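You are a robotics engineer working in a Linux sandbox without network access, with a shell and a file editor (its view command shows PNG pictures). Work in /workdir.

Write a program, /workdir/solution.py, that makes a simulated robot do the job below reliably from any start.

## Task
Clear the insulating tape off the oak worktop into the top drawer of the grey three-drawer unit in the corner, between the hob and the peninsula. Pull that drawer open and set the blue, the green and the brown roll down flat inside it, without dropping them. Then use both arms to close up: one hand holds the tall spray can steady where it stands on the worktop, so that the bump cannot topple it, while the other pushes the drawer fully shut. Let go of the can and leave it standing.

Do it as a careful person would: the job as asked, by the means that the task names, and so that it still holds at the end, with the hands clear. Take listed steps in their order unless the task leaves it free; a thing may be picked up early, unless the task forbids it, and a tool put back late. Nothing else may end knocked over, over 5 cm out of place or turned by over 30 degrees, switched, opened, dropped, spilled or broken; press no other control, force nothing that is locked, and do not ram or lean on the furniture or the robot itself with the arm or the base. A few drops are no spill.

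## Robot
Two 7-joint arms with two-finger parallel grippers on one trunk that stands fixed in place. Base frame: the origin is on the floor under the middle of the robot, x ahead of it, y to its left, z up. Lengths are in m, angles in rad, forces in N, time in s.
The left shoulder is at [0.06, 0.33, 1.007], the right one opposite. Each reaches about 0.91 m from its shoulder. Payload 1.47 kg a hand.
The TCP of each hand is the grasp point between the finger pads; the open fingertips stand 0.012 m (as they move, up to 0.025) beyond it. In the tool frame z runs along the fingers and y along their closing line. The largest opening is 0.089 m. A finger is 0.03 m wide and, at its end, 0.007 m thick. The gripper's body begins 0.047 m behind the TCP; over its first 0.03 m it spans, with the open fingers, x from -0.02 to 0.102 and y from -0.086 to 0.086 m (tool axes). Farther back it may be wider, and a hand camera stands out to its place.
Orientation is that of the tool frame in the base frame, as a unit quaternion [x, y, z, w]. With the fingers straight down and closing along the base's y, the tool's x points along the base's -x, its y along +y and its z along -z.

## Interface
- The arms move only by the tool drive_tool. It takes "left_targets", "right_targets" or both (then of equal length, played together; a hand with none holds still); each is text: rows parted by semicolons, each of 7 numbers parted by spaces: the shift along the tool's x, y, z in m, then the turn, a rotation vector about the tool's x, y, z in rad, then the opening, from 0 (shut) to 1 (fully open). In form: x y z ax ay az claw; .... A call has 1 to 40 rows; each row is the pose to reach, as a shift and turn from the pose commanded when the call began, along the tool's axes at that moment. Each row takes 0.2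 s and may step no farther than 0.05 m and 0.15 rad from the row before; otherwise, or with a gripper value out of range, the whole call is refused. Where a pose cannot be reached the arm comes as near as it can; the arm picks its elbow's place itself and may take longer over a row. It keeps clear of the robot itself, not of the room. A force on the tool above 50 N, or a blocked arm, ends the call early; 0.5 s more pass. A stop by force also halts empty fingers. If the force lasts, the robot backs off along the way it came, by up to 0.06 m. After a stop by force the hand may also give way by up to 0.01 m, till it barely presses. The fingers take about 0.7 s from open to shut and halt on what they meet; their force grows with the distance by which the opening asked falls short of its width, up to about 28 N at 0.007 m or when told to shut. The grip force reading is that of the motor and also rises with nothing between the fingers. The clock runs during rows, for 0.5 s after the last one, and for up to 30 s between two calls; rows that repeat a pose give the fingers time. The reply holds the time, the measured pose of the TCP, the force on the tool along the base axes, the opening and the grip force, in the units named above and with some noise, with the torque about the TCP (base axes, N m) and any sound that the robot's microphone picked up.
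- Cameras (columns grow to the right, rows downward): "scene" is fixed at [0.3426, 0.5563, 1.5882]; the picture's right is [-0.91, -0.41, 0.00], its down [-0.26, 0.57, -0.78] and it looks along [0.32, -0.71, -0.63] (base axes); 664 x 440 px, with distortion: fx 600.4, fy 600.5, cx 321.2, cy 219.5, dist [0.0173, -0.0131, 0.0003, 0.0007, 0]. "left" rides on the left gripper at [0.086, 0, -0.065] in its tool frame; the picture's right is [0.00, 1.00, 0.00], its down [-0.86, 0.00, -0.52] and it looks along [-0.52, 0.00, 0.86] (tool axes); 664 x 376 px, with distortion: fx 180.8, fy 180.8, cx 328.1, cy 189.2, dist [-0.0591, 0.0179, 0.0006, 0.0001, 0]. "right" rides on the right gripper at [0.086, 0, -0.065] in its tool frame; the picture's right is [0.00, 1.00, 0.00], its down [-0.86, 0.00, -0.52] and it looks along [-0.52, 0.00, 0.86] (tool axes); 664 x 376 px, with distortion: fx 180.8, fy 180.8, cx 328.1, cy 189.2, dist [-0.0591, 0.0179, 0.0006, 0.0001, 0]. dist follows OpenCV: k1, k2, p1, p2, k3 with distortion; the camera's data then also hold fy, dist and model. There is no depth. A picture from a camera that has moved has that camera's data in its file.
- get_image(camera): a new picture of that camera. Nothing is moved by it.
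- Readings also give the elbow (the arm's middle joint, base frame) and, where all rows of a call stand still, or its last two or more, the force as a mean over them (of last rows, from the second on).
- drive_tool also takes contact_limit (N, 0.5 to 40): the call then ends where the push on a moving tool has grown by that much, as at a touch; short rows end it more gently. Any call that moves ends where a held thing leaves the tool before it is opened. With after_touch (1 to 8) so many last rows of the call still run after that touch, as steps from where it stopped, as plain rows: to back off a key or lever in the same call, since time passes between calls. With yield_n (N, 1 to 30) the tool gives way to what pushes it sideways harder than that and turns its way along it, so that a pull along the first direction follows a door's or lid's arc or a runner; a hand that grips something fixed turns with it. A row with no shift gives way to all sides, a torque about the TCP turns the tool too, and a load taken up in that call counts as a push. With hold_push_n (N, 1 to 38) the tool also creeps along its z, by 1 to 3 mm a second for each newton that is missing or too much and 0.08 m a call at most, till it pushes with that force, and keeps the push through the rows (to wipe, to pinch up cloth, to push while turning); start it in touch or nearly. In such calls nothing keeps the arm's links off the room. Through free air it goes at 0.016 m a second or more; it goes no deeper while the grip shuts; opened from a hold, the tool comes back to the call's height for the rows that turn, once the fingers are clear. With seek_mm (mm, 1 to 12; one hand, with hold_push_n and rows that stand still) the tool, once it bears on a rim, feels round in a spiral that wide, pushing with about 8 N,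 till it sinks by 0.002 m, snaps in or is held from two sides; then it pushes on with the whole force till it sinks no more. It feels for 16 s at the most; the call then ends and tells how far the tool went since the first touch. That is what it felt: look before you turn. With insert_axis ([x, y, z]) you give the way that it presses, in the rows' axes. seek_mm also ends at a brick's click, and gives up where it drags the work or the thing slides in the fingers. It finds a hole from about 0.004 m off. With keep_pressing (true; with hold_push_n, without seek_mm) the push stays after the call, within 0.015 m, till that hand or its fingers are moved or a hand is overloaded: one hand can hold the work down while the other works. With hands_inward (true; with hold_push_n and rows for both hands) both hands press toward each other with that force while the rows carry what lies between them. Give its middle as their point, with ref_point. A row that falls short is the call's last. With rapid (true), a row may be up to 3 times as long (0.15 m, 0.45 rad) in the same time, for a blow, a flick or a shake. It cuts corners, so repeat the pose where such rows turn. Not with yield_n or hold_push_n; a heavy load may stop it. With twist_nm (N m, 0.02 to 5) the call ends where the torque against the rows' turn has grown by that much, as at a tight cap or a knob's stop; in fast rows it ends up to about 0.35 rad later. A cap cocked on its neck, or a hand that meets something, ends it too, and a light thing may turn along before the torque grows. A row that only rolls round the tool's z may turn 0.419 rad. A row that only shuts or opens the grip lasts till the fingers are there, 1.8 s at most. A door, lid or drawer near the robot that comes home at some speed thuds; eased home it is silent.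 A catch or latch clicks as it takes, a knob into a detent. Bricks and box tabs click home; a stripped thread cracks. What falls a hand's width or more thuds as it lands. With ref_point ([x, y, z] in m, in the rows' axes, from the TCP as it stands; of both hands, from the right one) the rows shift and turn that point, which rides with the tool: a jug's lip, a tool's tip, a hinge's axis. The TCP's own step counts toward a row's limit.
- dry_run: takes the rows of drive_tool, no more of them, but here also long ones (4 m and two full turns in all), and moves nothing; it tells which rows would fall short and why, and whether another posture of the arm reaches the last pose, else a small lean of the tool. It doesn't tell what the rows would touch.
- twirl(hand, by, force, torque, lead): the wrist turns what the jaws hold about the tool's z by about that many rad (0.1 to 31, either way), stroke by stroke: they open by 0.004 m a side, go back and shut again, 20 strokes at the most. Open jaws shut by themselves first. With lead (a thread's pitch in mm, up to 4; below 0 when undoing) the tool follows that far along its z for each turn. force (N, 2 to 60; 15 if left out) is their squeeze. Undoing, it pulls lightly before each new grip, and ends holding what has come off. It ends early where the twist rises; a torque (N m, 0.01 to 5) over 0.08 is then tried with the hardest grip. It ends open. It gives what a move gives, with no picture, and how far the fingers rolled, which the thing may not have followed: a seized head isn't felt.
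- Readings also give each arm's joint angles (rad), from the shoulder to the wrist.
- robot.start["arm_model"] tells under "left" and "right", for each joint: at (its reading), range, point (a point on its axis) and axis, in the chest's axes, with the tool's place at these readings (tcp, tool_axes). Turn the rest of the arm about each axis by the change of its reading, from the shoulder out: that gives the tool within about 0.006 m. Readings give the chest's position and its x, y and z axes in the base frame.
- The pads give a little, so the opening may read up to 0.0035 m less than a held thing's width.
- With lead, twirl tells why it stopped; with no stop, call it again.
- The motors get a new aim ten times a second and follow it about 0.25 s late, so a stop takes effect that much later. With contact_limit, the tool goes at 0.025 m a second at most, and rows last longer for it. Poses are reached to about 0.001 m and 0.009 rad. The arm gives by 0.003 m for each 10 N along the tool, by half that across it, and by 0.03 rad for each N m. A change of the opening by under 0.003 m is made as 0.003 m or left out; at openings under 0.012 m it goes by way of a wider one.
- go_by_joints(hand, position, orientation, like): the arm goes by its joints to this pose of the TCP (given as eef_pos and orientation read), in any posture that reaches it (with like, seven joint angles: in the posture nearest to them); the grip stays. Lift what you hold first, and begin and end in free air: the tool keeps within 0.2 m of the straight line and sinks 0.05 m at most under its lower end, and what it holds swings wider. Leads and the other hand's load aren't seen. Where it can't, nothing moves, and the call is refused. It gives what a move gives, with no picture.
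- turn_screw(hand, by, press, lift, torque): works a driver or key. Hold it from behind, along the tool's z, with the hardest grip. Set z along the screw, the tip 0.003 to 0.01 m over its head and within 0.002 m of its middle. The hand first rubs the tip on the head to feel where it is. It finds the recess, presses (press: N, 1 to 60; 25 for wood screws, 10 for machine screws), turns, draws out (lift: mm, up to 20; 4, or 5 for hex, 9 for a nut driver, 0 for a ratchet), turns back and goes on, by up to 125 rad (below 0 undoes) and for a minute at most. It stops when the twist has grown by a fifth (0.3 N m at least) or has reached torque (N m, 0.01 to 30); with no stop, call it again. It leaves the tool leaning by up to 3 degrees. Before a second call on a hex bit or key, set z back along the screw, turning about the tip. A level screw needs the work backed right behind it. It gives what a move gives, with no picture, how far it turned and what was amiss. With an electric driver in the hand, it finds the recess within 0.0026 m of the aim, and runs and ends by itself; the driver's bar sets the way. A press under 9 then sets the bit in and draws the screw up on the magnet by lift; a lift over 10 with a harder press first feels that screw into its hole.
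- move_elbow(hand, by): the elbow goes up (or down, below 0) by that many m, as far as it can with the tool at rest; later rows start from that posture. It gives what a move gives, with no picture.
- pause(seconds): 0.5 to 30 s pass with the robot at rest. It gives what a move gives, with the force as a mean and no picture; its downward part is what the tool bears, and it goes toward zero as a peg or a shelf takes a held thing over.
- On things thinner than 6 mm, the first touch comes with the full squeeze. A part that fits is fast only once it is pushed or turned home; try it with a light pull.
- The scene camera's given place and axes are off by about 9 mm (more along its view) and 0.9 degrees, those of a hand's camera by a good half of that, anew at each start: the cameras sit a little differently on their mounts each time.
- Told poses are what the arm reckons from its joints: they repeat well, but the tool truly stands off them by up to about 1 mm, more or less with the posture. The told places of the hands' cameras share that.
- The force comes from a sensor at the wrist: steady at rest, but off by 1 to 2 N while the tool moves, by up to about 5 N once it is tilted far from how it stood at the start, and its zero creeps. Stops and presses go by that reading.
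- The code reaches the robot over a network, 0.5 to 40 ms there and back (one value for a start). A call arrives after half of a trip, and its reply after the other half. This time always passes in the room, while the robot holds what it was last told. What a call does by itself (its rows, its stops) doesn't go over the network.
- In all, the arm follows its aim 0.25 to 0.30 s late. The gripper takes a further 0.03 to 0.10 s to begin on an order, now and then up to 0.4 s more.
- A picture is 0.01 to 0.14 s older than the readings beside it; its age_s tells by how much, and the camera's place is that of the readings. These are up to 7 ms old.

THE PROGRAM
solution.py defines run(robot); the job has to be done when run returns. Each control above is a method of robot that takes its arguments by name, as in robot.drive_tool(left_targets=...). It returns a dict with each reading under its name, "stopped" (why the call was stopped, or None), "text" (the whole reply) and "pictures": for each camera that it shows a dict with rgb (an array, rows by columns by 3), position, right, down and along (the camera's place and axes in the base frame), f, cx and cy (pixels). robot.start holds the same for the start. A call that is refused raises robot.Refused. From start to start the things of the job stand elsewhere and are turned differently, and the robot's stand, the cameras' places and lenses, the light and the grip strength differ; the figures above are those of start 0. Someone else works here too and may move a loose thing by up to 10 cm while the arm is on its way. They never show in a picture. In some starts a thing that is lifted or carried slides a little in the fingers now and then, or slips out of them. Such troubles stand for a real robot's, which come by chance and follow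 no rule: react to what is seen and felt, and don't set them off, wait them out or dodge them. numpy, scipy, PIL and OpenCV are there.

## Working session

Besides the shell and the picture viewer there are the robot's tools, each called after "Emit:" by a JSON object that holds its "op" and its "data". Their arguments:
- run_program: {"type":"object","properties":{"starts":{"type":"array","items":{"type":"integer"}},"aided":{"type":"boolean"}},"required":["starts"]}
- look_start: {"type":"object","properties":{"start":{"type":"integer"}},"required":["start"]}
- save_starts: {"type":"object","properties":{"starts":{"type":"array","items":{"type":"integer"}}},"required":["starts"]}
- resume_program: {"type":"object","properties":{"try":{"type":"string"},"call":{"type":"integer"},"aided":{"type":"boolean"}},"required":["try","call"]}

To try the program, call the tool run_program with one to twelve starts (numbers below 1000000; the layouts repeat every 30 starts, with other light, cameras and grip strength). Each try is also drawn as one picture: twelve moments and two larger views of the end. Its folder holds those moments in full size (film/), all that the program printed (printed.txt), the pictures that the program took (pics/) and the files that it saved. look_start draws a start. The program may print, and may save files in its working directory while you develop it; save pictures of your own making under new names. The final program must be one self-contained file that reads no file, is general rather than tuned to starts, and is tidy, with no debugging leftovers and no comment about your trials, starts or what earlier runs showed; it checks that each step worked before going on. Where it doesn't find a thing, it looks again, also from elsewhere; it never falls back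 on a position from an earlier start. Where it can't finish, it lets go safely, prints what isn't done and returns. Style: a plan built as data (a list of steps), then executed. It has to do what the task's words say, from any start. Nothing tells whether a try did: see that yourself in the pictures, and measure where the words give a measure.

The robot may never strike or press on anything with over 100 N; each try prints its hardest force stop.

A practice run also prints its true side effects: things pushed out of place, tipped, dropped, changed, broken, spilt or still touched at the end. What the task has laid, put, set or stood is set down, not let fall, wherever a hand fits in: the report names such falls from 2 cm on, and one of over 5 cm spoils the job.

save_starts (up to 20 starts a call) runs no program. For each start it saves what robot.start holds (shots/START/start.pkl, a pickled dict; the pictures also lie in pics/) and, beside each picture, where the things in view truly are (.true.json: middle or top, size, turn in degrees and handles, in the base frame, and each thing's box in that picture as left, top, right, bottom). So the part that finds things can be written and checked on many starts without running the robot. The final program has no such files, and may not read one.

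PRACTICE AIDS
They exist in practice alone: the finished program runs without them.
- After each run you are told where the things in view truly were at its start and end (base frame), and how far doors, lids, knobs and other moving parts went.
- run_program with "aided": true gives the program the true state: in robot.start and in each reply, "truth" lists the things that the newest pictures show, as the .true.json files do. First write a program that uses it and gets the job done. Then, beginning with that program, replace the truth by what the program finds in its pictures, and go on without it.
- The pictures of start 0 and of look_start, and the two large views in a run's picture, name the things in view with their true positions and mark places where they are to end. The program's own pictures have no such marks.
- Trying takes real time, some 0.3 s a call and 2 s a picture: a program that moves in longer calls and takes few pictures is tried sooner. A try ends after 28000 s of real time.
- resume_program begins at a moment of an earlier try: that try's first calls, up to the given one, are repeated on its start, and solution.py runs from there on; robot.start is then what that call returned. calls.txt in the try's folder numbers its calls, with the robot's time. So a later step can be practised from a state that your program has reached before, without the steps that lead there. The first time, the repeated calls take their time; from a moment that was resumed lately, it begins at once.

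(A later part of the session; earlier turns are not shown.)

```bash
cd /workdir && sed -n 1,560p final.py
```

```text
"""Clear three rolls of insulating tape into the corner drawer and shut it, steadying the spray can.

Every motion is first rehearsed on a model of the arm and the room; every place comes from the
cameras or from touch. Places on the counter are given as (in, left, up) from the knob of the
shut drawer: "in" points at the wall, "left" along the worktop toward the hob.
"""
from collections import namedtuple

import cv2
import numpy as np
from scipy.sparse.csgraph import dijkstra
from scipy.spatial.transform import Rotation

HANDS = ("left", "right")
OTHER = {"left": "right", "right": "left"}
CAMERAS = (*HANDS, "scene")
ROLLS = ("blue", "green", "brown")
TITLES = {"can": "spray can", **{name: name + " roll" for name in ROLLS}}
UP = np.array([0.0, 0.0, 1.0])
FULL_OPENING = 0.0889
HAND_CAMERA = np.array([0.086, 0.0, -0.065])

# Sizes of the furniture and the things, in metres.
WORKTOP_TOP, WORKTOP_UNDERSIDE, WORKTOP_EDGE, WORKTOP_DEPTH = 0.910, 0.870, 0.008, 0.60
PENINSULA_EDGE, HOB_EDGE = -0.32, 0.41
KNOB_HEIGHT, KNOB_RADIUS = 0.779, 0.016
PANEL_FACE, PANEL_BACK, PANEL_TOP, PANEL_HALF_WIDTH = 0.029, 0.052, 0.868, 0.272
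DRAWER_FLOOR, DRAWER_RIM, DRAWER_FRONT, DRAWER_HALF_WIDTH = 0.728, 0.826, 0.062, 0.222
ROLL_RADIUS, ROLL_HOLE, ROLL_HEIGHT = 0.031, 0.0165, 0.019
CAN_RADIUS, CAN_HEIGHT, CAN_LID = 0.0325, 0.199, 0.147

# Boxes (name, low corner, high corner) in counter coordinates; the drawer's ride with it.
FIXED_BOXES = [
    ("worktop", (WORKTOP_EDGE, -1.0, WORKTOP_UNDERSIDE), (0.7, 2.0, WORKTOP_TOP)),
    ("hob", (0.05, HOB_EDGE, WORKTOP_UNDERSIDE), (0.56, 1.0, WORKTOP_TOP + 0.012)),
    ("peninsula", (-2.0, -1.2, 0.0), (0.7, PENINSULA_EDGE + 0.005, WORKTOP_TOP)),
    ("peninsula knobs", (-0.75, -1.2, 0.74), (-0.35, PENINSULA_EDGE + 0.025, 0.84)),
    ("left cupboards", (PANEL_FACE, 0.25, 0.0), (0.7, 2.0, WORKTOP_UNDERSIDE)),
    ("left knobs", (-0.01, 0.48, 0.0), (0.7, 2.0, 0.83)),
    ("corner post", (PANEL_FACE, -0.4, 0.0), (0.7, -0.25, WORKTOP_UNDERSIDE)),
    ("lower drawers", (PANEL_FACE, -0.3, 0.0), (0.7, 0.3, 0.69)),
    ("lower knobs", (-0.01, -0.02, 0.0), (0.7, 0.02, 0.63)),
    ("wall", (WORKTOP_DEPTH, -2.0, 0.0), (1.0, 2.0, 3.0)),
    ("wall cupboards", (0.26, -1.0, 1.345), (1.0, 2.0, 3.0)),
]
UNSEEN_CAN = ("unseen can", (WORKTOP_EDGE, -1.0, WORKTOP_TOP), (0.7, 2.0, WORKTOP_TOP + CAN_HEIGHT))
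DRAWER_BOXES = [
    ("knob", (-0.008, -KNOB_RADIUS, KNOB_HEIGHT - KNOB_RADIUS),
     (PANEL_FACE, KNOB_RADIUS, KNOB_HEIGHT + KNOB_RADIUS)),
    ("panel", (PANEL_FACE, -PANEL_HALF_WIDTH, 0.69), (PANEL_BACK, PANEL_HALF_WIDTH, PANEL_TOP)),
    ("front wall", (PANEL_BACK - 0.006, -0.255, 0.70), (DRAWER_FRONT, 0.255, DRAWER_RIM)),
    ("left wall", (PANEL_BACK, DRAWER_HALF_WIDTH, 0.70), (0.52, 0.255, DRAWER_RIM)),
    ("right wall", (PANEL_BACK, -0.255, 0.70), (0.52, -DRAWER_HALF_WIDTH, DRAWER_RIM)),
    ("floor", (PANEL_BACK, -0.255, 0.69), (0.52, 0.255, DRAWER_FLOOR)),
]
# The robot's own stand, in the base frame.
PLATE_FRONT, PLATE_HALF_WIDTH = 0.162, 0.465
STAND_BOXES = [
    ("plate", (-0.14, -PLATE_HALF_WIDTH, 0.0), (PLATE_FRONT, PLATE_HALF_WIDTH, 0.742)),
    ("mast", (-0.14, -0.04, 0.0), (-0.06, 0.04, 2.0)),
]

# Balls (link, x, y, z, radius) that cover the upright right arm, from its shoulder.
ARM_BALLS = np.array([
    (0, 0, 0, -0.235, 0.066), (0, 0, 0, -0.15, 0.055), (0, 0, 0, -0.08, 0.058),
    (1, 0, 0.045, 0, 0.072), (1, 0, -0.045, 0, 0.072),
    (2, 0, 0.04, 0.09, 0.066), (2, 0, -0.04, 0.09, 0.066), (2, 0, 0, 0.16, 0.052),
    (3, 0.02, 0, 0.23, 0.054), (3, 0.0525, 0.015, 0.293, 0.060), (3, 0.0525, -0.055, 0.293, 0.064),
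    (4, 0.015, -0.065, 0.335, 0.056), (4, -0.025, -0.06, 0.37, 0.055), (4, -0.025, 0, 0.37, 0.052),
    (4, -0.025, 0, 0.42, 0.047), (4, -0.025, 0, 0.46, 0.047),
    (5, -0.025, -0.01, 0.50, 0.046), (5, -0.025, -0.04, 0.535, 0.043), (5, -0.025, -0.053, 0.57, 0.041),
    (5, -0.025, -0.053, 0.60, 0.041), (5, -0.025, -0.048, 0.6355, 0.045),
    (6, -0.025, -0.015, 0.6355, 0.043), (6, -0.025, 0.015, 0.6355, 0.045), (6, -0.06, 0.005, 0.63, 0.047),
    (6, -0.101, 0, 0.625, 0.047), (6, -0.101, 0, 0.665, 0.043), (6, -0.101, 0, 0.70, 0.043),
    (6, -0.06, 0, 0.672, 0.036), (7, -0.101, 0.044, 0.72, 0.020),
])
# Balls (x, y, z, radius) in the tool frame that cover the gripper's body and its camera.
PALM_BALLS = np.array(
    [(0, y, -0.066, 0.022) for y in (-0.032, -0.011, 0.011, 0.032)]
    + [(x, y, -0.056, 0.011) for x in (-0.011, 0.011) for y in (-0.042, 0.042)]
    + [(0, y, -0.09, 0.030) for y in (-0.023, 0, 0.023)]
    + [(0, -0.012, -0.12, 0.038), (0, 0.012, -0.12, 0.038), (0, 0, -0.15, 0.042)]
    + [(-0.054, y, z, 0.009) for y in (-0.009, 0.009) for z in (-0.087, -0.115)]
    + [(-0.045, 0, -0.101, 0.018), (0.088, 0, -0.072, 0.025), (0.06, 0, -0.095, 0.014)])
ARM_MARGIN, PALM_MARGIN, FINGER_MARGIN = 0.010, 0.004, 0.002
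AMPLE = 0.03  # room beyond the margins that counts as plenty

# A straight move of the tool; p, R, width and out (the drawer's travel) hold one entry per
# candidate. touch names what the fingers, and the roll held at this tool-frame pose, may touch.
Leg = namedtuple("Leg", "p R width touch out held", defaults=((), None, None))
# An upright cylinder in the base frame, and the distance to keep from it.
Post = namedtuple("Post", "xy radius bottom top margin")


class Trouble(Exception):
    """A step could not be done."""


def attitude(heading, tilt, roll=0.0):
    """Tool axes for fingers that lean from straight down toward a heading; roll 0 has the camera on top."""
    angles = np.stack(np.broadcast_arrays(heading, np.pi - np.asarray(tilt), np.pi + np.asarray(roll)), -1)
    return Rotation.from_euler("ZYZ", angles).as_matrix()


def level(heading):
    """The level unit vector of a heading."""
    return np.stack([np.cos(heading), np.sin(heading), np.zeros_like(heading)], -1)


def about_up(angle):
    """The turn about the vertical by an angle."""
    return Rotation.from_rotvec(np.asarray(angle)[..., None] * UP).as_matrix()


def length(vectors):
    return np.linalg.norm(vectors, axis=-1)


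def turn_between(R0, R1):
    """The rotation vector, in base axes, that takes R0 to R1."""
    return Rotation.from_matrix(R1 @ np.swapaxes(R0, -1, -2)).as_rotvec()


def fingertip(width):
    """How far the fingertips stand beyond the TCP at an opening."""
    return np.sqrt(0.055 ** 2 - (np.asarray(width) / 2 - 0.009) ** 2) - 0.030


def tip_reach(width, R, direction):
    """How far the foremost corner of a fingertip lies from the TCP along a direction."""
    along = direction @ R
    return (0.015 * np.abs(along[..., 0]) + (np.asarray(width) / 2 + 0.007) * np.abs(along[..., 1])
            + fingertip(width) * along[..., 2])


def finger_balls(width):
    """Balls (x, y, z, radius) that cover both fingers, one set per opening."""
    half, tip = width / 2, fingertip(width)
    knuckle = 0.041 + 0.74 * half
    one = [(x, half + 0.0035, tip - 0.0035, 0.004) for x in (-0.0115, 0, 0.0115)]
    one += [(x, half + 0.005, tip - 0.016, 0.007) for x in (-0.009, 0.009)]
    one += [(x, half + 0.007, tip - 0.031, 0.009) for x in (-0.007, 0.007)]
    one += [(0, half + 0.008, tip - 0.047, 0.014), (0, (half + knuckle) / 2 + 0.004, tip - 0.062, 0.013),
            (0, knuckle, -0.040 - 0.78 * half, 0.013), (0, knuckle / 2 + 0.022, -0.064 - 0.48 * half, 0.011)]
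    balls = np.stack([np.stack(np.broadcast_arrays(*ball), -1) for ball in one], -2)
    return np.concatenate([balls, balls * (1, -1, 1, 1)], -2)


def hand_balls(p, R, width, held=None):
    """Centres, padded radii and a mask of the parts that grip, for a batch of tool poses."""
    count = len(p)
    parts = [np.broadcast_to(PALM_BALLS + (0, 0, 0, PALM_MARGIN), (count,) + PALM_BALLS.shape)]
    fingers = finger_balls(np.broadcast_to(width, count).astype(float)) + (0, 0, 0, FINGER_MARGIN)
    parts.append(fingers)
    if held is not None:
        middle, axes = held
        rim = middle + (ROLL_RADIUS - 0.009) * level(np.arange(12) * np.pi / 6) @ axes.T
        parts.append(np.broadcast_to(np.c_[rim, np.full(12, 0.0095 + FINGER_MARGIN)], (count, 12, 4)))
    balls = np.concatenate(parts, 1)
    centres = p[:, None] + balls[..., :3] @ np.swapaxes(R, 1, 2)
    return centres, balls[0, :, 3], np.arange(balls.shape[1]) >= len(PALM_BALLS)


def ball_gap(centres, radii, others, other_radii):
    """The least gap between two sets of balls, for each entry of a batch."""
    a, b = centres.astype(np.float32), others.astype(np.float32)
    square = (a * a).sum(-1)[..., None] + (b * b).sum(-1)[..., None, :] - 2 * a @ np.swapaxes(b, -1, -2)
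    gaps = np.sqrt(np.maximum(square, 0)) - (radii[:, None] + other_radii).astype(np.float32)
    return gaps.min((-1, -2))


class Arm:
    """Kinematics of one arm, for batches of joint angles."""

    def __init__(self, start, hand):
        model = start["arm_model"][hand]
        chest, origin = np.array(start["chest axes"]).T, np.array(start["chest position"])
        self.limits = np.array(model["range"])
        self.side = 1.0 if hand == "left" else -1.0
        self.set_axes(np.array(model["point"]) @ chest.T + origin, np.array(model["axis"]) @ chest.T)
        self.tool_p = chest @ model["tcp"] + origin
        self.tool_R = Rotation.from_matrix(chest @ np.array(model["tool_axes"]).T).as_matrix()
        # Restate the model for the upright arm, so that joint readings can be used as they are.
        upright = self.links(-np.array([model["at"]]))
        tool_p, tool_R = self.tool(upright)
        points, axes = self.joints(upright)
        self.tool_p, self.tool_R = tool_p[0], tool_R[0]
        self.set_axes(points[0], axes[0])
        self.shoulder = self.points[0]
        self.ball_links = ARM_BALLS[:, 0].astype(int)
        self.ball_places = self.shoulder + ARM_BALLS[:, 1:4] * (1, -self.side, 1)

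    def set_axes(self, points, axes):
        self.points, self.axes = points, axes / length(axes)[:, None]
        self.cross = np.cross(np.eye(3), self.axes[:, None])

    def links(self, q):
        """The turn and shift of each link, from the base to the hand."""
        sin, cos = np.sin(q)[..., None, None], np.cos(q)[..., None, None]
        own = np.eye(3) + sin * self.cross + (1 - cos) * (self.cross @ self.cross)
        own_shift = self.points[..., None] - own @ self.points[..., None]
        turns, shifts = [np.broadcast_to(np.eye(3), (len(q), 3, 3))], [np.zeros((len(q), 3, 1))]
        for joint in range(7):
            shifts.append(shifts[-1] + turns[-1] @ own_shift[:, joint])
            turns.append(turns[-1] @ own[:, joint])
        return np.stack(turns, 1), np.stack(shifts, 1)[..., 0]

    def tool(self, links):
        turns, shifts = links
        return turns[:, 7] @ self.tool_p + shifts[:, 7], turns[:, 7] @ self.tool_R

    def joints(self, links):
        turns, shifts = links[0][:, :7], links[1][:, :7]
        return np.einsum("njab,jb->nja", turns, self.points) + shifts, np.einsum("njab,jb->nja", turns, self.axes)

    def pose(self, q):
        return self.tool(self.links(q))

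    def step(self, q, p, R, damping):
        """One least joint move toward the poses, as the robot makes it, and the miss before that move."""
        links = self.links(q)
        (now_p, now_R), (points, axes) = self.tool(links), self.joints(links)
        jacobian = np.concatenate([np.cross(axes, now_p[:, None] - points), 0.3 * axes], -1)
        miss = np.concatenate([p - now_p, 0.3 * turn_between(now_R, R)], -1)
        pull = np.linalg.solve(np.swapaxes(jacobian, 1, 2) @ jacobian + damping * np.eye(6), miss[..., None])
        move = (jacobian @ pull)[..., 0]
        return q + move / np.maximum(1, np.abs(move).max(1, keepdims=True) / 0.5), length(miss)

    def solve(self, p, R, rng):
        """A random elbow-up posture for each pose, and whether it reaches that pose."""
        low, high = (-1.0, -0.7, -1.3, 0.8, -2.8, -1.0, -2.8), (1.0, 1.2, 1.3, 2.6, 2.8, 2.0, 2.8)
        q = rng.uniform(low, high, (len(p), 7))
        q[:, 0] -= self.side * np.arctan2(p[:, 1] - self.shoulder[1], p[:, 0] - self.shoulder[0])
        for damping in np.geomspace(1e-2, 1e-5, 30):
            q, miss = self.step(q, p, R, damping)
            q = (q + np.pi) % (2 * np.pi) - np.pi
            q[:, 3] = np.clip(np.abs(q[:, 3]), 0.5, 3.1)
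        return q, (miss < 5e-4) & (self.slack(q) > 0)

    def slack(self, q):
        """How far a posture stays from the joint limits and from the stretched arm."""
        return np.minimum(np.minimum(q - self.limits[:, 0], self.limits[:, 1] - q).min(-1) - 0.10, q[..., 3] - 0.58)

    def balls(self, q, width, held=None):
        """Centres, padded radii and a mask of the parts that grip: the arm's balls, then the hand's."""
        turns, shifts = links = self.links(q)
        arm = np.einsum("nsab,sb->nsa", turns[:, self.ball_links], self.ball_places) + shifts[:, self.ball_links]
        centres, radii, grips = hand_balls(*self.tool(links), width, held)
        return (np.concatenate([arm, centres], 1), np.r_[ARM_BALLS[:, 4] + ARM_MARGIN, radii],
                np.r_[np.zeros(len(ARM_BALLS), bool), grips])

    def self_gap(self, centres, radii):
        """The least gap between far and near parts of the arm itself."""
        link = np.r_[self.ball_links, np.full(len(radii) - len(ARM_BALLS), 8)]
        pairs = ((link >= 6, link <= 2, 0.0), ((link == 4) | (link == 5), link <= 1, 0.015),
                 (link == 8, (link == 3) | (link == 4), 0.0))
        return np.min([ball_gap(centres[:, a], radii[a], centres[:, b], radii[b]) + spare
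                       for a, b, spare in pairs], 0)


class Room:
    """Where the counter, its drawer and the loose things are believed to be."""

    def __init__(self, origin, heading):
        self.place(origin, heading)
        self.out = 0.0   # how far the drawer stands out
        self.posts = {}  # loose things by name

    def place(self, origin, heading):
        self.origin, self.heading = np.array([origin[0], origin[1], 0.0]), heading
        self.axes = about_up(heading)
        self.inward = self.axes[:, 0]

    def point(self, inward, left, up):
        return self.origin + np.stack(np.broadcast_arrays(inward, left, up), -1) @ self.axes.T

    def local(self, p):
        return (p - self.origin) @ self.axes

    def gap(self, centres, radii, grips, touch=(), out=None):
        """The least gap between the balls and the room (at most AMPLE), for each entry of a batch."""
        out = np.broadcast_to(self.out if out is None else out, len(centres))
        local = self.local(centres)
        fixed = FIXED_BOXES if "can" in self.posts else FIXED_BOXES + [UNSEEN_CAN]
        least = np.full(len(centres), AMPLE)
        for points, boxes, posts in ((centres, STAND_BOXES, self.posts), (local, fixed, {}),
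                                     (local + out[:, None, None] * (1, 0, 0), DRAWER_BOXES, {})):
            points = points.astype(np.float32)
            low, high = points.min(0), points.max(0)
            solids = [(name, np.array(a), np.array(b), 0.0, 0.0) for name, a, b in boxes]
            solids += [(name, np.r_[post.xy, post.bottom], np.r_[post.xy, post.top], post.radius, post.margin)
                       for name, post in posts.items()]
            for name, a, b, radius, margin in solids:
                near = length(np.maximum(0, np.maximum(a - high, low - b))) < radii + radius + margin + AMPLE
                if name in touch:
                    near &= ~grips
                    margin = 0.0
                if near.any():
                    beyond = np.maximum(0, np.maximum(a - points[:, near], points[:, near] - b))
                    aside = np.maximum(0, np.hypot(beyond[..., 0], beyond[..., 1]) - radius)
                    least = np.minimum(least, (np.hypot(aside, beyond[..., 2]) - radii[near]).min(1) - margin)
        return least


# A rehearsed motion: the posture it begins in, its legs, the posture it ends in, its cost and its sequel.
Option = namedtuple("Option", "hand q legs q_end cost then", defaults=(None,))
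JOINT_SWEEP = np.array([0.8, 0.8, 0.5, 0.6, 0.3, 0.3, 0.12])  # about how far the arm moves per radian
FREE_AIR = 0.08  # the robot may choose a joint move's posture itself, so such moves keep this far from the room
# Joint moves are kept within this lean of the upper arm, bend of the wrist and height of the tool.
LEAN_BACK, WRIST_BACK, HIGHEST = -0.75, -0.9, 1.29


def select(leg, index):
    """The leg of some candidates out of a batch."""
    def part(value, dims):
        return value[index] if np.ndim(value) > dims else value
    return leg._replace(p=part(leg.p, 1), R=part(leg.R, 2), width=part(leg.width, 0), out=part(leg.out, 0))


def tightness(gap):
    """The cost of passing close to something."""
    return 2.0 * (1 - gap / AMPLE) ** 3


class Body:
    """The robot with its latest readings: rehearses motions on the model and makes them."""

    def __init__(self, robot):
        self.robot, self.state, self.room = robot, dict(robot.start), None
        self.arms = {hand: Arm(robot.start, hand) for hand in HANDS}
        self.aims = {hand: self.pose(hand) for hand in HANDS}
        self.openings = {hand: self.width(hand) for hand in HANDS}
        self.held = dict.fromkeys(HANDS)
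        self.rng = np.random.default_rng(0)

    def q(self, hand):
        return np.array(self.state[hand + "_joint angles"])

    def pose(self, hand):
        turn = Rotation.from_quat(self.state[hand + "_orientation"])
        return np.array(self.state[hand + "_eef_pos"]), turn.as_matrix()

    def width(self, hand):
        return float(np.clip(self.state[hand + "_opening"], 0, FULL_OPENING))

    def holds(self, hand, radius):
        """Whether the fingers, told to shut, stand on something round of this size."""
        return -0.008 < self.width(hand) - 2 * radius < 0.005

    def nearest_hands(self, place):
        return sorted(HANDS, key=lambda hand: length(self.arms[hand].shoulder[:2] - place[:2]))

    def balls(self, hand):
        centres, radii, _ = self.arms[hand].balls(self.q(hand)[None], self.width(hand), self.held[hand])
        return centres[0], radii

    # Rehearsing

    def gap(self, hand, q, width, touch=(), out=None, held=None, pad=0.0):
        """The least gap to the room, the arm itself and the other arm, for a batch of postures."""
        centres, radii, grips = self.arms[hand].balls(q, width, held)
        least = self.arms[hand].self_gap(centres, radii)
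        centres, radii, grips = centres[:, 5:], radii[5:], grips[5:]
        others, other_radii = self.balls(OTHER[hand])
        beyond = np.maximum(0, np.maximum(centres.min((0, 1)) - others, others - centres.max((0, 1))))
        near = length(beyond) < other_radii + radii.max() + AMPLE
        if near.any():
            least = np.minimum(least, ball_gap(centres, radii, others[near], other_radii[near]) - 0.01)
        return np.minimum(least, self.room.gap(centres, radii + pad, grips, touch, out))

    def excess(self, hand, q):
        """How far each posture lies outside the range that joint moves are kept in."""
        height = self.arms[hand].pose(q)[0][:, 2]
        return np.maximum(0, [LEAN_BACK - q[:, 1], WRIST_BACK - q[:, 5], 3 * (height - HIGHEST)]).sum(0)

    def rehearse(self, hand, q, legs, spare=0.0):
        """Follow the legs from each posture: the least gap on each leg (below 0 if it fails) and the end postures."""
        arm, q = self.arms[hand], q.copy()
        gaps, out = np.full((len(q), len(legs)), -1.0), np.full(len(q), self.room.out)
        alive = np.arange(len(q))
        for number, leg in enumerate(legs):
            leg, now, track = select(leg, alive), q[alive], []
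            p0, R0 = arm.pose(now)
            shift, turn = leg.p - p0, turn_between(R0, leg.R)
            count = int(max(length(shift).max() / 0.012, length(turn).max() / 0.06)) + 1
            shares, smooth = np.arange(1, count + 1) / count, np.ones(len(now), bool)
            for share in shares:
                p, R, before = p0 + share * shift, Rotation.from_rotvec(share * turn).as_matrix() @ R0, now
                for _ in range(2):
                    now, miss = arm.step(now, p, R, 1e-5)
                smooth &= (miss < 0.004) & (np.abs(now - before).max(1) < 0.25)
                smooth &= arm.slack(now) > np.minimum(0, arm.slack(q[alive]) - 0.02)
                track.append(now)
            out_end = out[alive] if leg.out is None else leg.out
            outs = out[alive] + shares[:, None] * (out_end - out[alive])
            q[alive], out[alive] = now, out_end
            widths = np.broadcast_to(leg.width, outs.shape)
            if smooth.any():
                along = self.gap(hand, np.array(track)[:, smooth].reshape(-1, 7), widths[:, smooth].ravel(),
                                 leg.touch, outs[:, smooth].ravel(), leg.held)
                gaps[alive[smooth], number] = along.reshape(count, -1).min(0) + spare
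            alive = alive[gaps[alive, number] >= 0]
            if not len(alive):
                break
        return gaps, q

    def can_follow(self, hand, legs):
        """Whether the legs can be followed from where the arm is, by what is known now."""
        return self.rehearse(hand, self.q(hand)[None], legs, spare=0.002)[0].min() >= 0

    def sift(self, hand, legs, cost):
        """The candidates whose corner poses are in reach and leave the hand clear, the best first."""
        index, cost, out = np.arange(len(cost)), np.array(cost, float), None
        for leg in legs:
            out = out if leg.out is None else leg.out
            leg = select(leg._replace(out=out), index)
            p, R = np.broadcast_to(leg.p, (len(index), 3)), np.broadcast_to(leg.R, (len(index), 3, 3))
            wrist = np.einsum("na,nab->nb", self.arms[hand].shoulder - p, R) + (0, 0, 0.247)
            gap = self.room.gap(*hand_balls(p, R, leg.width, leg.held), leg.touch, leg.out)
            cost[index] += tightness(gap) / len(legs)
            index = index[(gap >= 0) & (np.hypot(np.hypot(wrist[:, 0], wrist[:, 1]) - 0.076, wrist[:, 2]) < 0.6465)]
            if not len(index):
                break
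        return index[np.argsort(cost[index])]

    def options(self, hand, legs, cost, start=None, batch=300, batches=6):
        """Rehearse a batch of candidate motions and return those that work, the cheapest first.

        They begin in the posture start or, without one, in any posture at the first leg's pose.
        """
        arm, found = self.arms[hand], []
        order = self.sift(hand, legs, cost)
        if start is None and len(order):
            order = np.resize(order, max(len(order), 2 * batch))
        for first in range(0, min(len(order), batch * batches), batch):
            stride = max(1, len(order) // (batch * batches)) if first else 1
            index = order[first::stride][:batch]
            if start is None:
                entry = select(legs[0], index)
                q, reached = arm.solve(np.broadcast_to(entry.p, (len(index), 3)), entry.R, self.rng)
                q, index = q[reached], index[reached]
            else:
                q = np.tile(start, (len(index), 1))
            if not len(index):
                continue
            gaps, q_end = self.rehearse(hand, q, [select(leg, index) for leg in legs])
            total = cost[index] + (tightness(gaps.min(1)) + tightness(gaps).mean(1)) / 2
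            total += 0.25 * length((q - self.q(hand)) * JOINT_SWEEP) + 0.1 * length((q_end - q) * JOINT_SWEEP)
            total += 5 * self.excess(hand, q)
            total += 0.5 * (1 - np.minimum(0.3, np.minimum(arm.slack(q), arm.slack(q_end))) / 0.3) ** 2
            found += [Option(hand, q[k], [select(leg, index[k]) for leg in legs], q_end[k], total[k])
                      for k in np.flatnonzero(gaps.min(1) >= 0)]
            if len(found) >= 20:
                break
        return sorted(found, key=lambda option: option.cost)

    def way_out(self, hand, q, width, count=120):
        """The posture in free air, or nearest to that, which a straight move of the tool leads to from q."""
        arm = self.arms[hand]
        (p,), (R,) = arm.pose(q[None])
        away = self.rng.normal(0, 0.6, (count, 3)) + UP - self.rng.uniform(0, 1, (count, 1)) * R[:, 2]
        shift = away / length(away)[:, None] * self.rng.uniform(0.03, 0.25, (count, 1))
        needed = min(0.008, self.gap(hand, q[None], width)[0] - 0.002)
        gaps, ends = self.rehearse(hand, np.tile(q, (count, 1)), [Leg(p + shift, R, width)], -needed)
        ends = np.r_[[q], ends[gaps[:, 0] >= 0]]
        crowding = np.maximum(0, 0.01 - self.gap(hand, ends, width, pad=FREE_AIR))
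        return ends[np.argmin(10 * crowding + length(arm.pose(ends)[0] - p) + self.excess(hand, ends))]

    def route(self, hand, start, goal, width):
        """Postures between which the joints can run straight from the start to the goal, or None."""
        arm, ends = self.arms[hand], np.array([start, goal])

        def clear(a, b, pad):
            q = np.linspace(a, b, int(np.abs(b - a) @ JOINT_SWEEP / 0.025) + 2)
            away = np.abs(q[:, None] - ends) @ JOINT_SWEEP
            needed = np.minimum(0.008, (end_gaps - 0.002 + 0.05 * away).min(1))
            return (self.gap(hand, q, width, pad=pad) >= needed).all()

        for pad, spread in ((FREE_AIR - 0.02, 0.4), (0.03, 0.6), (0.01, 0.5), (0.0, 1.0)):
            end_gaps = self.gap(hand, ends, width, pad=pad)
            shares = np.clip(self.rng.uniform(-0.3, 1.3, (400, 1)), 0, 1)
            scatter = self.rng.normal(0, spread, (400, 7)) * self.rng.uniform(0.2, 1, (400, 1))
            q = start + shares * (goal - start) + scatter
            q = q[(arm.slack(q) > 0) & (self.excess(hand, q) == 0)]
            q = np.r_[ends, q[self.gap(hand, q, width, pad=pad) > 0.025]]
            weights = length((q[:, None] - q) * np.maximum(JOINT_SWEEP, 0.3)) ** 1.1 + 0.15
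            checked = set()
            for _ in range(250):
                before, path = dijkstra(weights, indices=0, return_predecessors=True)[1], [1]
                while before[path[-1]] >= 0:
                    path.append(before[path[-1]])
                if path[-1] != 0:
                    break
                for a, b in zip(path, path[1:]):
                    if (a, b) not in checked and not clear(q[a], q[b], pad):
                        weights[a, b] = weights[b, a] = np.inf
                        break
                    checked.add((a, b))
                else:
                    return list(q[path[::-1]])
        return None

    # Moving

    def note(self, reply, hand, aim=None):
        """Keep the readings, and the pose that the hand is now told to hold."""
        self.state.update(reply)
        p, R = self.pose(hand)
        if aim is not None and not reply["stopped"] and length(aim[0] - p) < 0.004:
            p, R = (p + aim[0]) / 2, Rotation.from_rotvec(turn_between(R, aim[1]) / 2).as_matrix() @ R
        self.aims[hand] = (p, R)
        return not reply["stopped"]

    def drive(self, hand, steps, aim, **feel):
        opening = np.clip(self.openings[hand] / FULL_OPENING, 0, 1)
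        rows = ";".join(" ".join(f"{value:.5f}" for value in (*step, opening)) for step in steps)
        reply = self.robot.drive_tool(**{hand + "_targets": rows}, **feel)
        return self.note(reply, hand, None if "yield_n" in feel else aim)

    def line(self, hand, p, R=None, speed=0.12, **feel):
        """Move straight to a pose, easing in and out. False if the move was stopped."""
        p0, R0 = self.aims[hand]
        R = R0 if R is None else R
        step = np.r_[p - p0, turn_between(R0, R)].reshape(2, 3) @ R0
        count = int(min(39, max(length(step[0]) / speed, length(step[1]) / 0.45) / 0.2)) + 1
        shares = np.arange(1, count + 1) / count
        if "contact_limit" not in feel:
            shares -= 0.07 * np.sin(2 * np.pi * shares)
        return self.drive(hand, shares[:, None] * step.ravel(), (p, R), **feel)

    def grip(self, hand, width, rows=1, **feel):
        """Drive the fingers to an opening; returns the opening reached."""
        self.openings[hand] = width
        self.drive(hand, np.zeros((rows, 6)), self.aims[hand], **feel)
        return self.width(hand)

    def hop(self, hand, goal, depth=0):
        """Run the joints straight to a posture, in parts short enough to keep the tool near a line."""
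        arm = self.arms[hand]
        q = np.linspace(self.q(hand), goal, 11)
        p, R = arm.pose(q)
        bow, sag = length(p - np.linspace(p[0], p[-1], 11)).max(), min(p[0, 2], p[-1, 2]) - p[:, 2].min()
        if depth < 4 and (bow > 0.08 or sag > 0.025 or np.abs(q[-1] - q[0]).max() > 1.6):
            return self.hop(hand, q[5], depth + 1) and self.hop(hand, goal, depth + 1)
        try:
            reply = self.robot.go_by_joints(hand=hand, position=p[-1].tolist(), like=goal.tolist(),
                                            orientation=Rotation.from_matrix(R[-1]).as_quat().tolist())
            arrived = self.note(reply, hand, (p[-1], R[-1]))
        except self.robot.Refused:
            arrived = self.can_follow(hand, [Leg(p[-1], R[-1], self.width(hand))]) and self.line(hand, p[-1], R[-1])
        return arrived and np.abs(self.q(hand) - goal).max() < 0.4

    def stands_at(self, hand, q):
        """Whether the tool is where a posture has it."""
        ((p,), (R,)), (now_p, now_R) = self.arms[hand].pose(q[None]), self.pose(hand)
        return length(p - now_p) < 0.01 and length(turn_between(now_R, R)) < 0.1

    def slide(self, hand, q):
        """Move the tool straight to where a posture has it."""
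        (p,), (R,) = self.arms[hand].pose(q[None])
```

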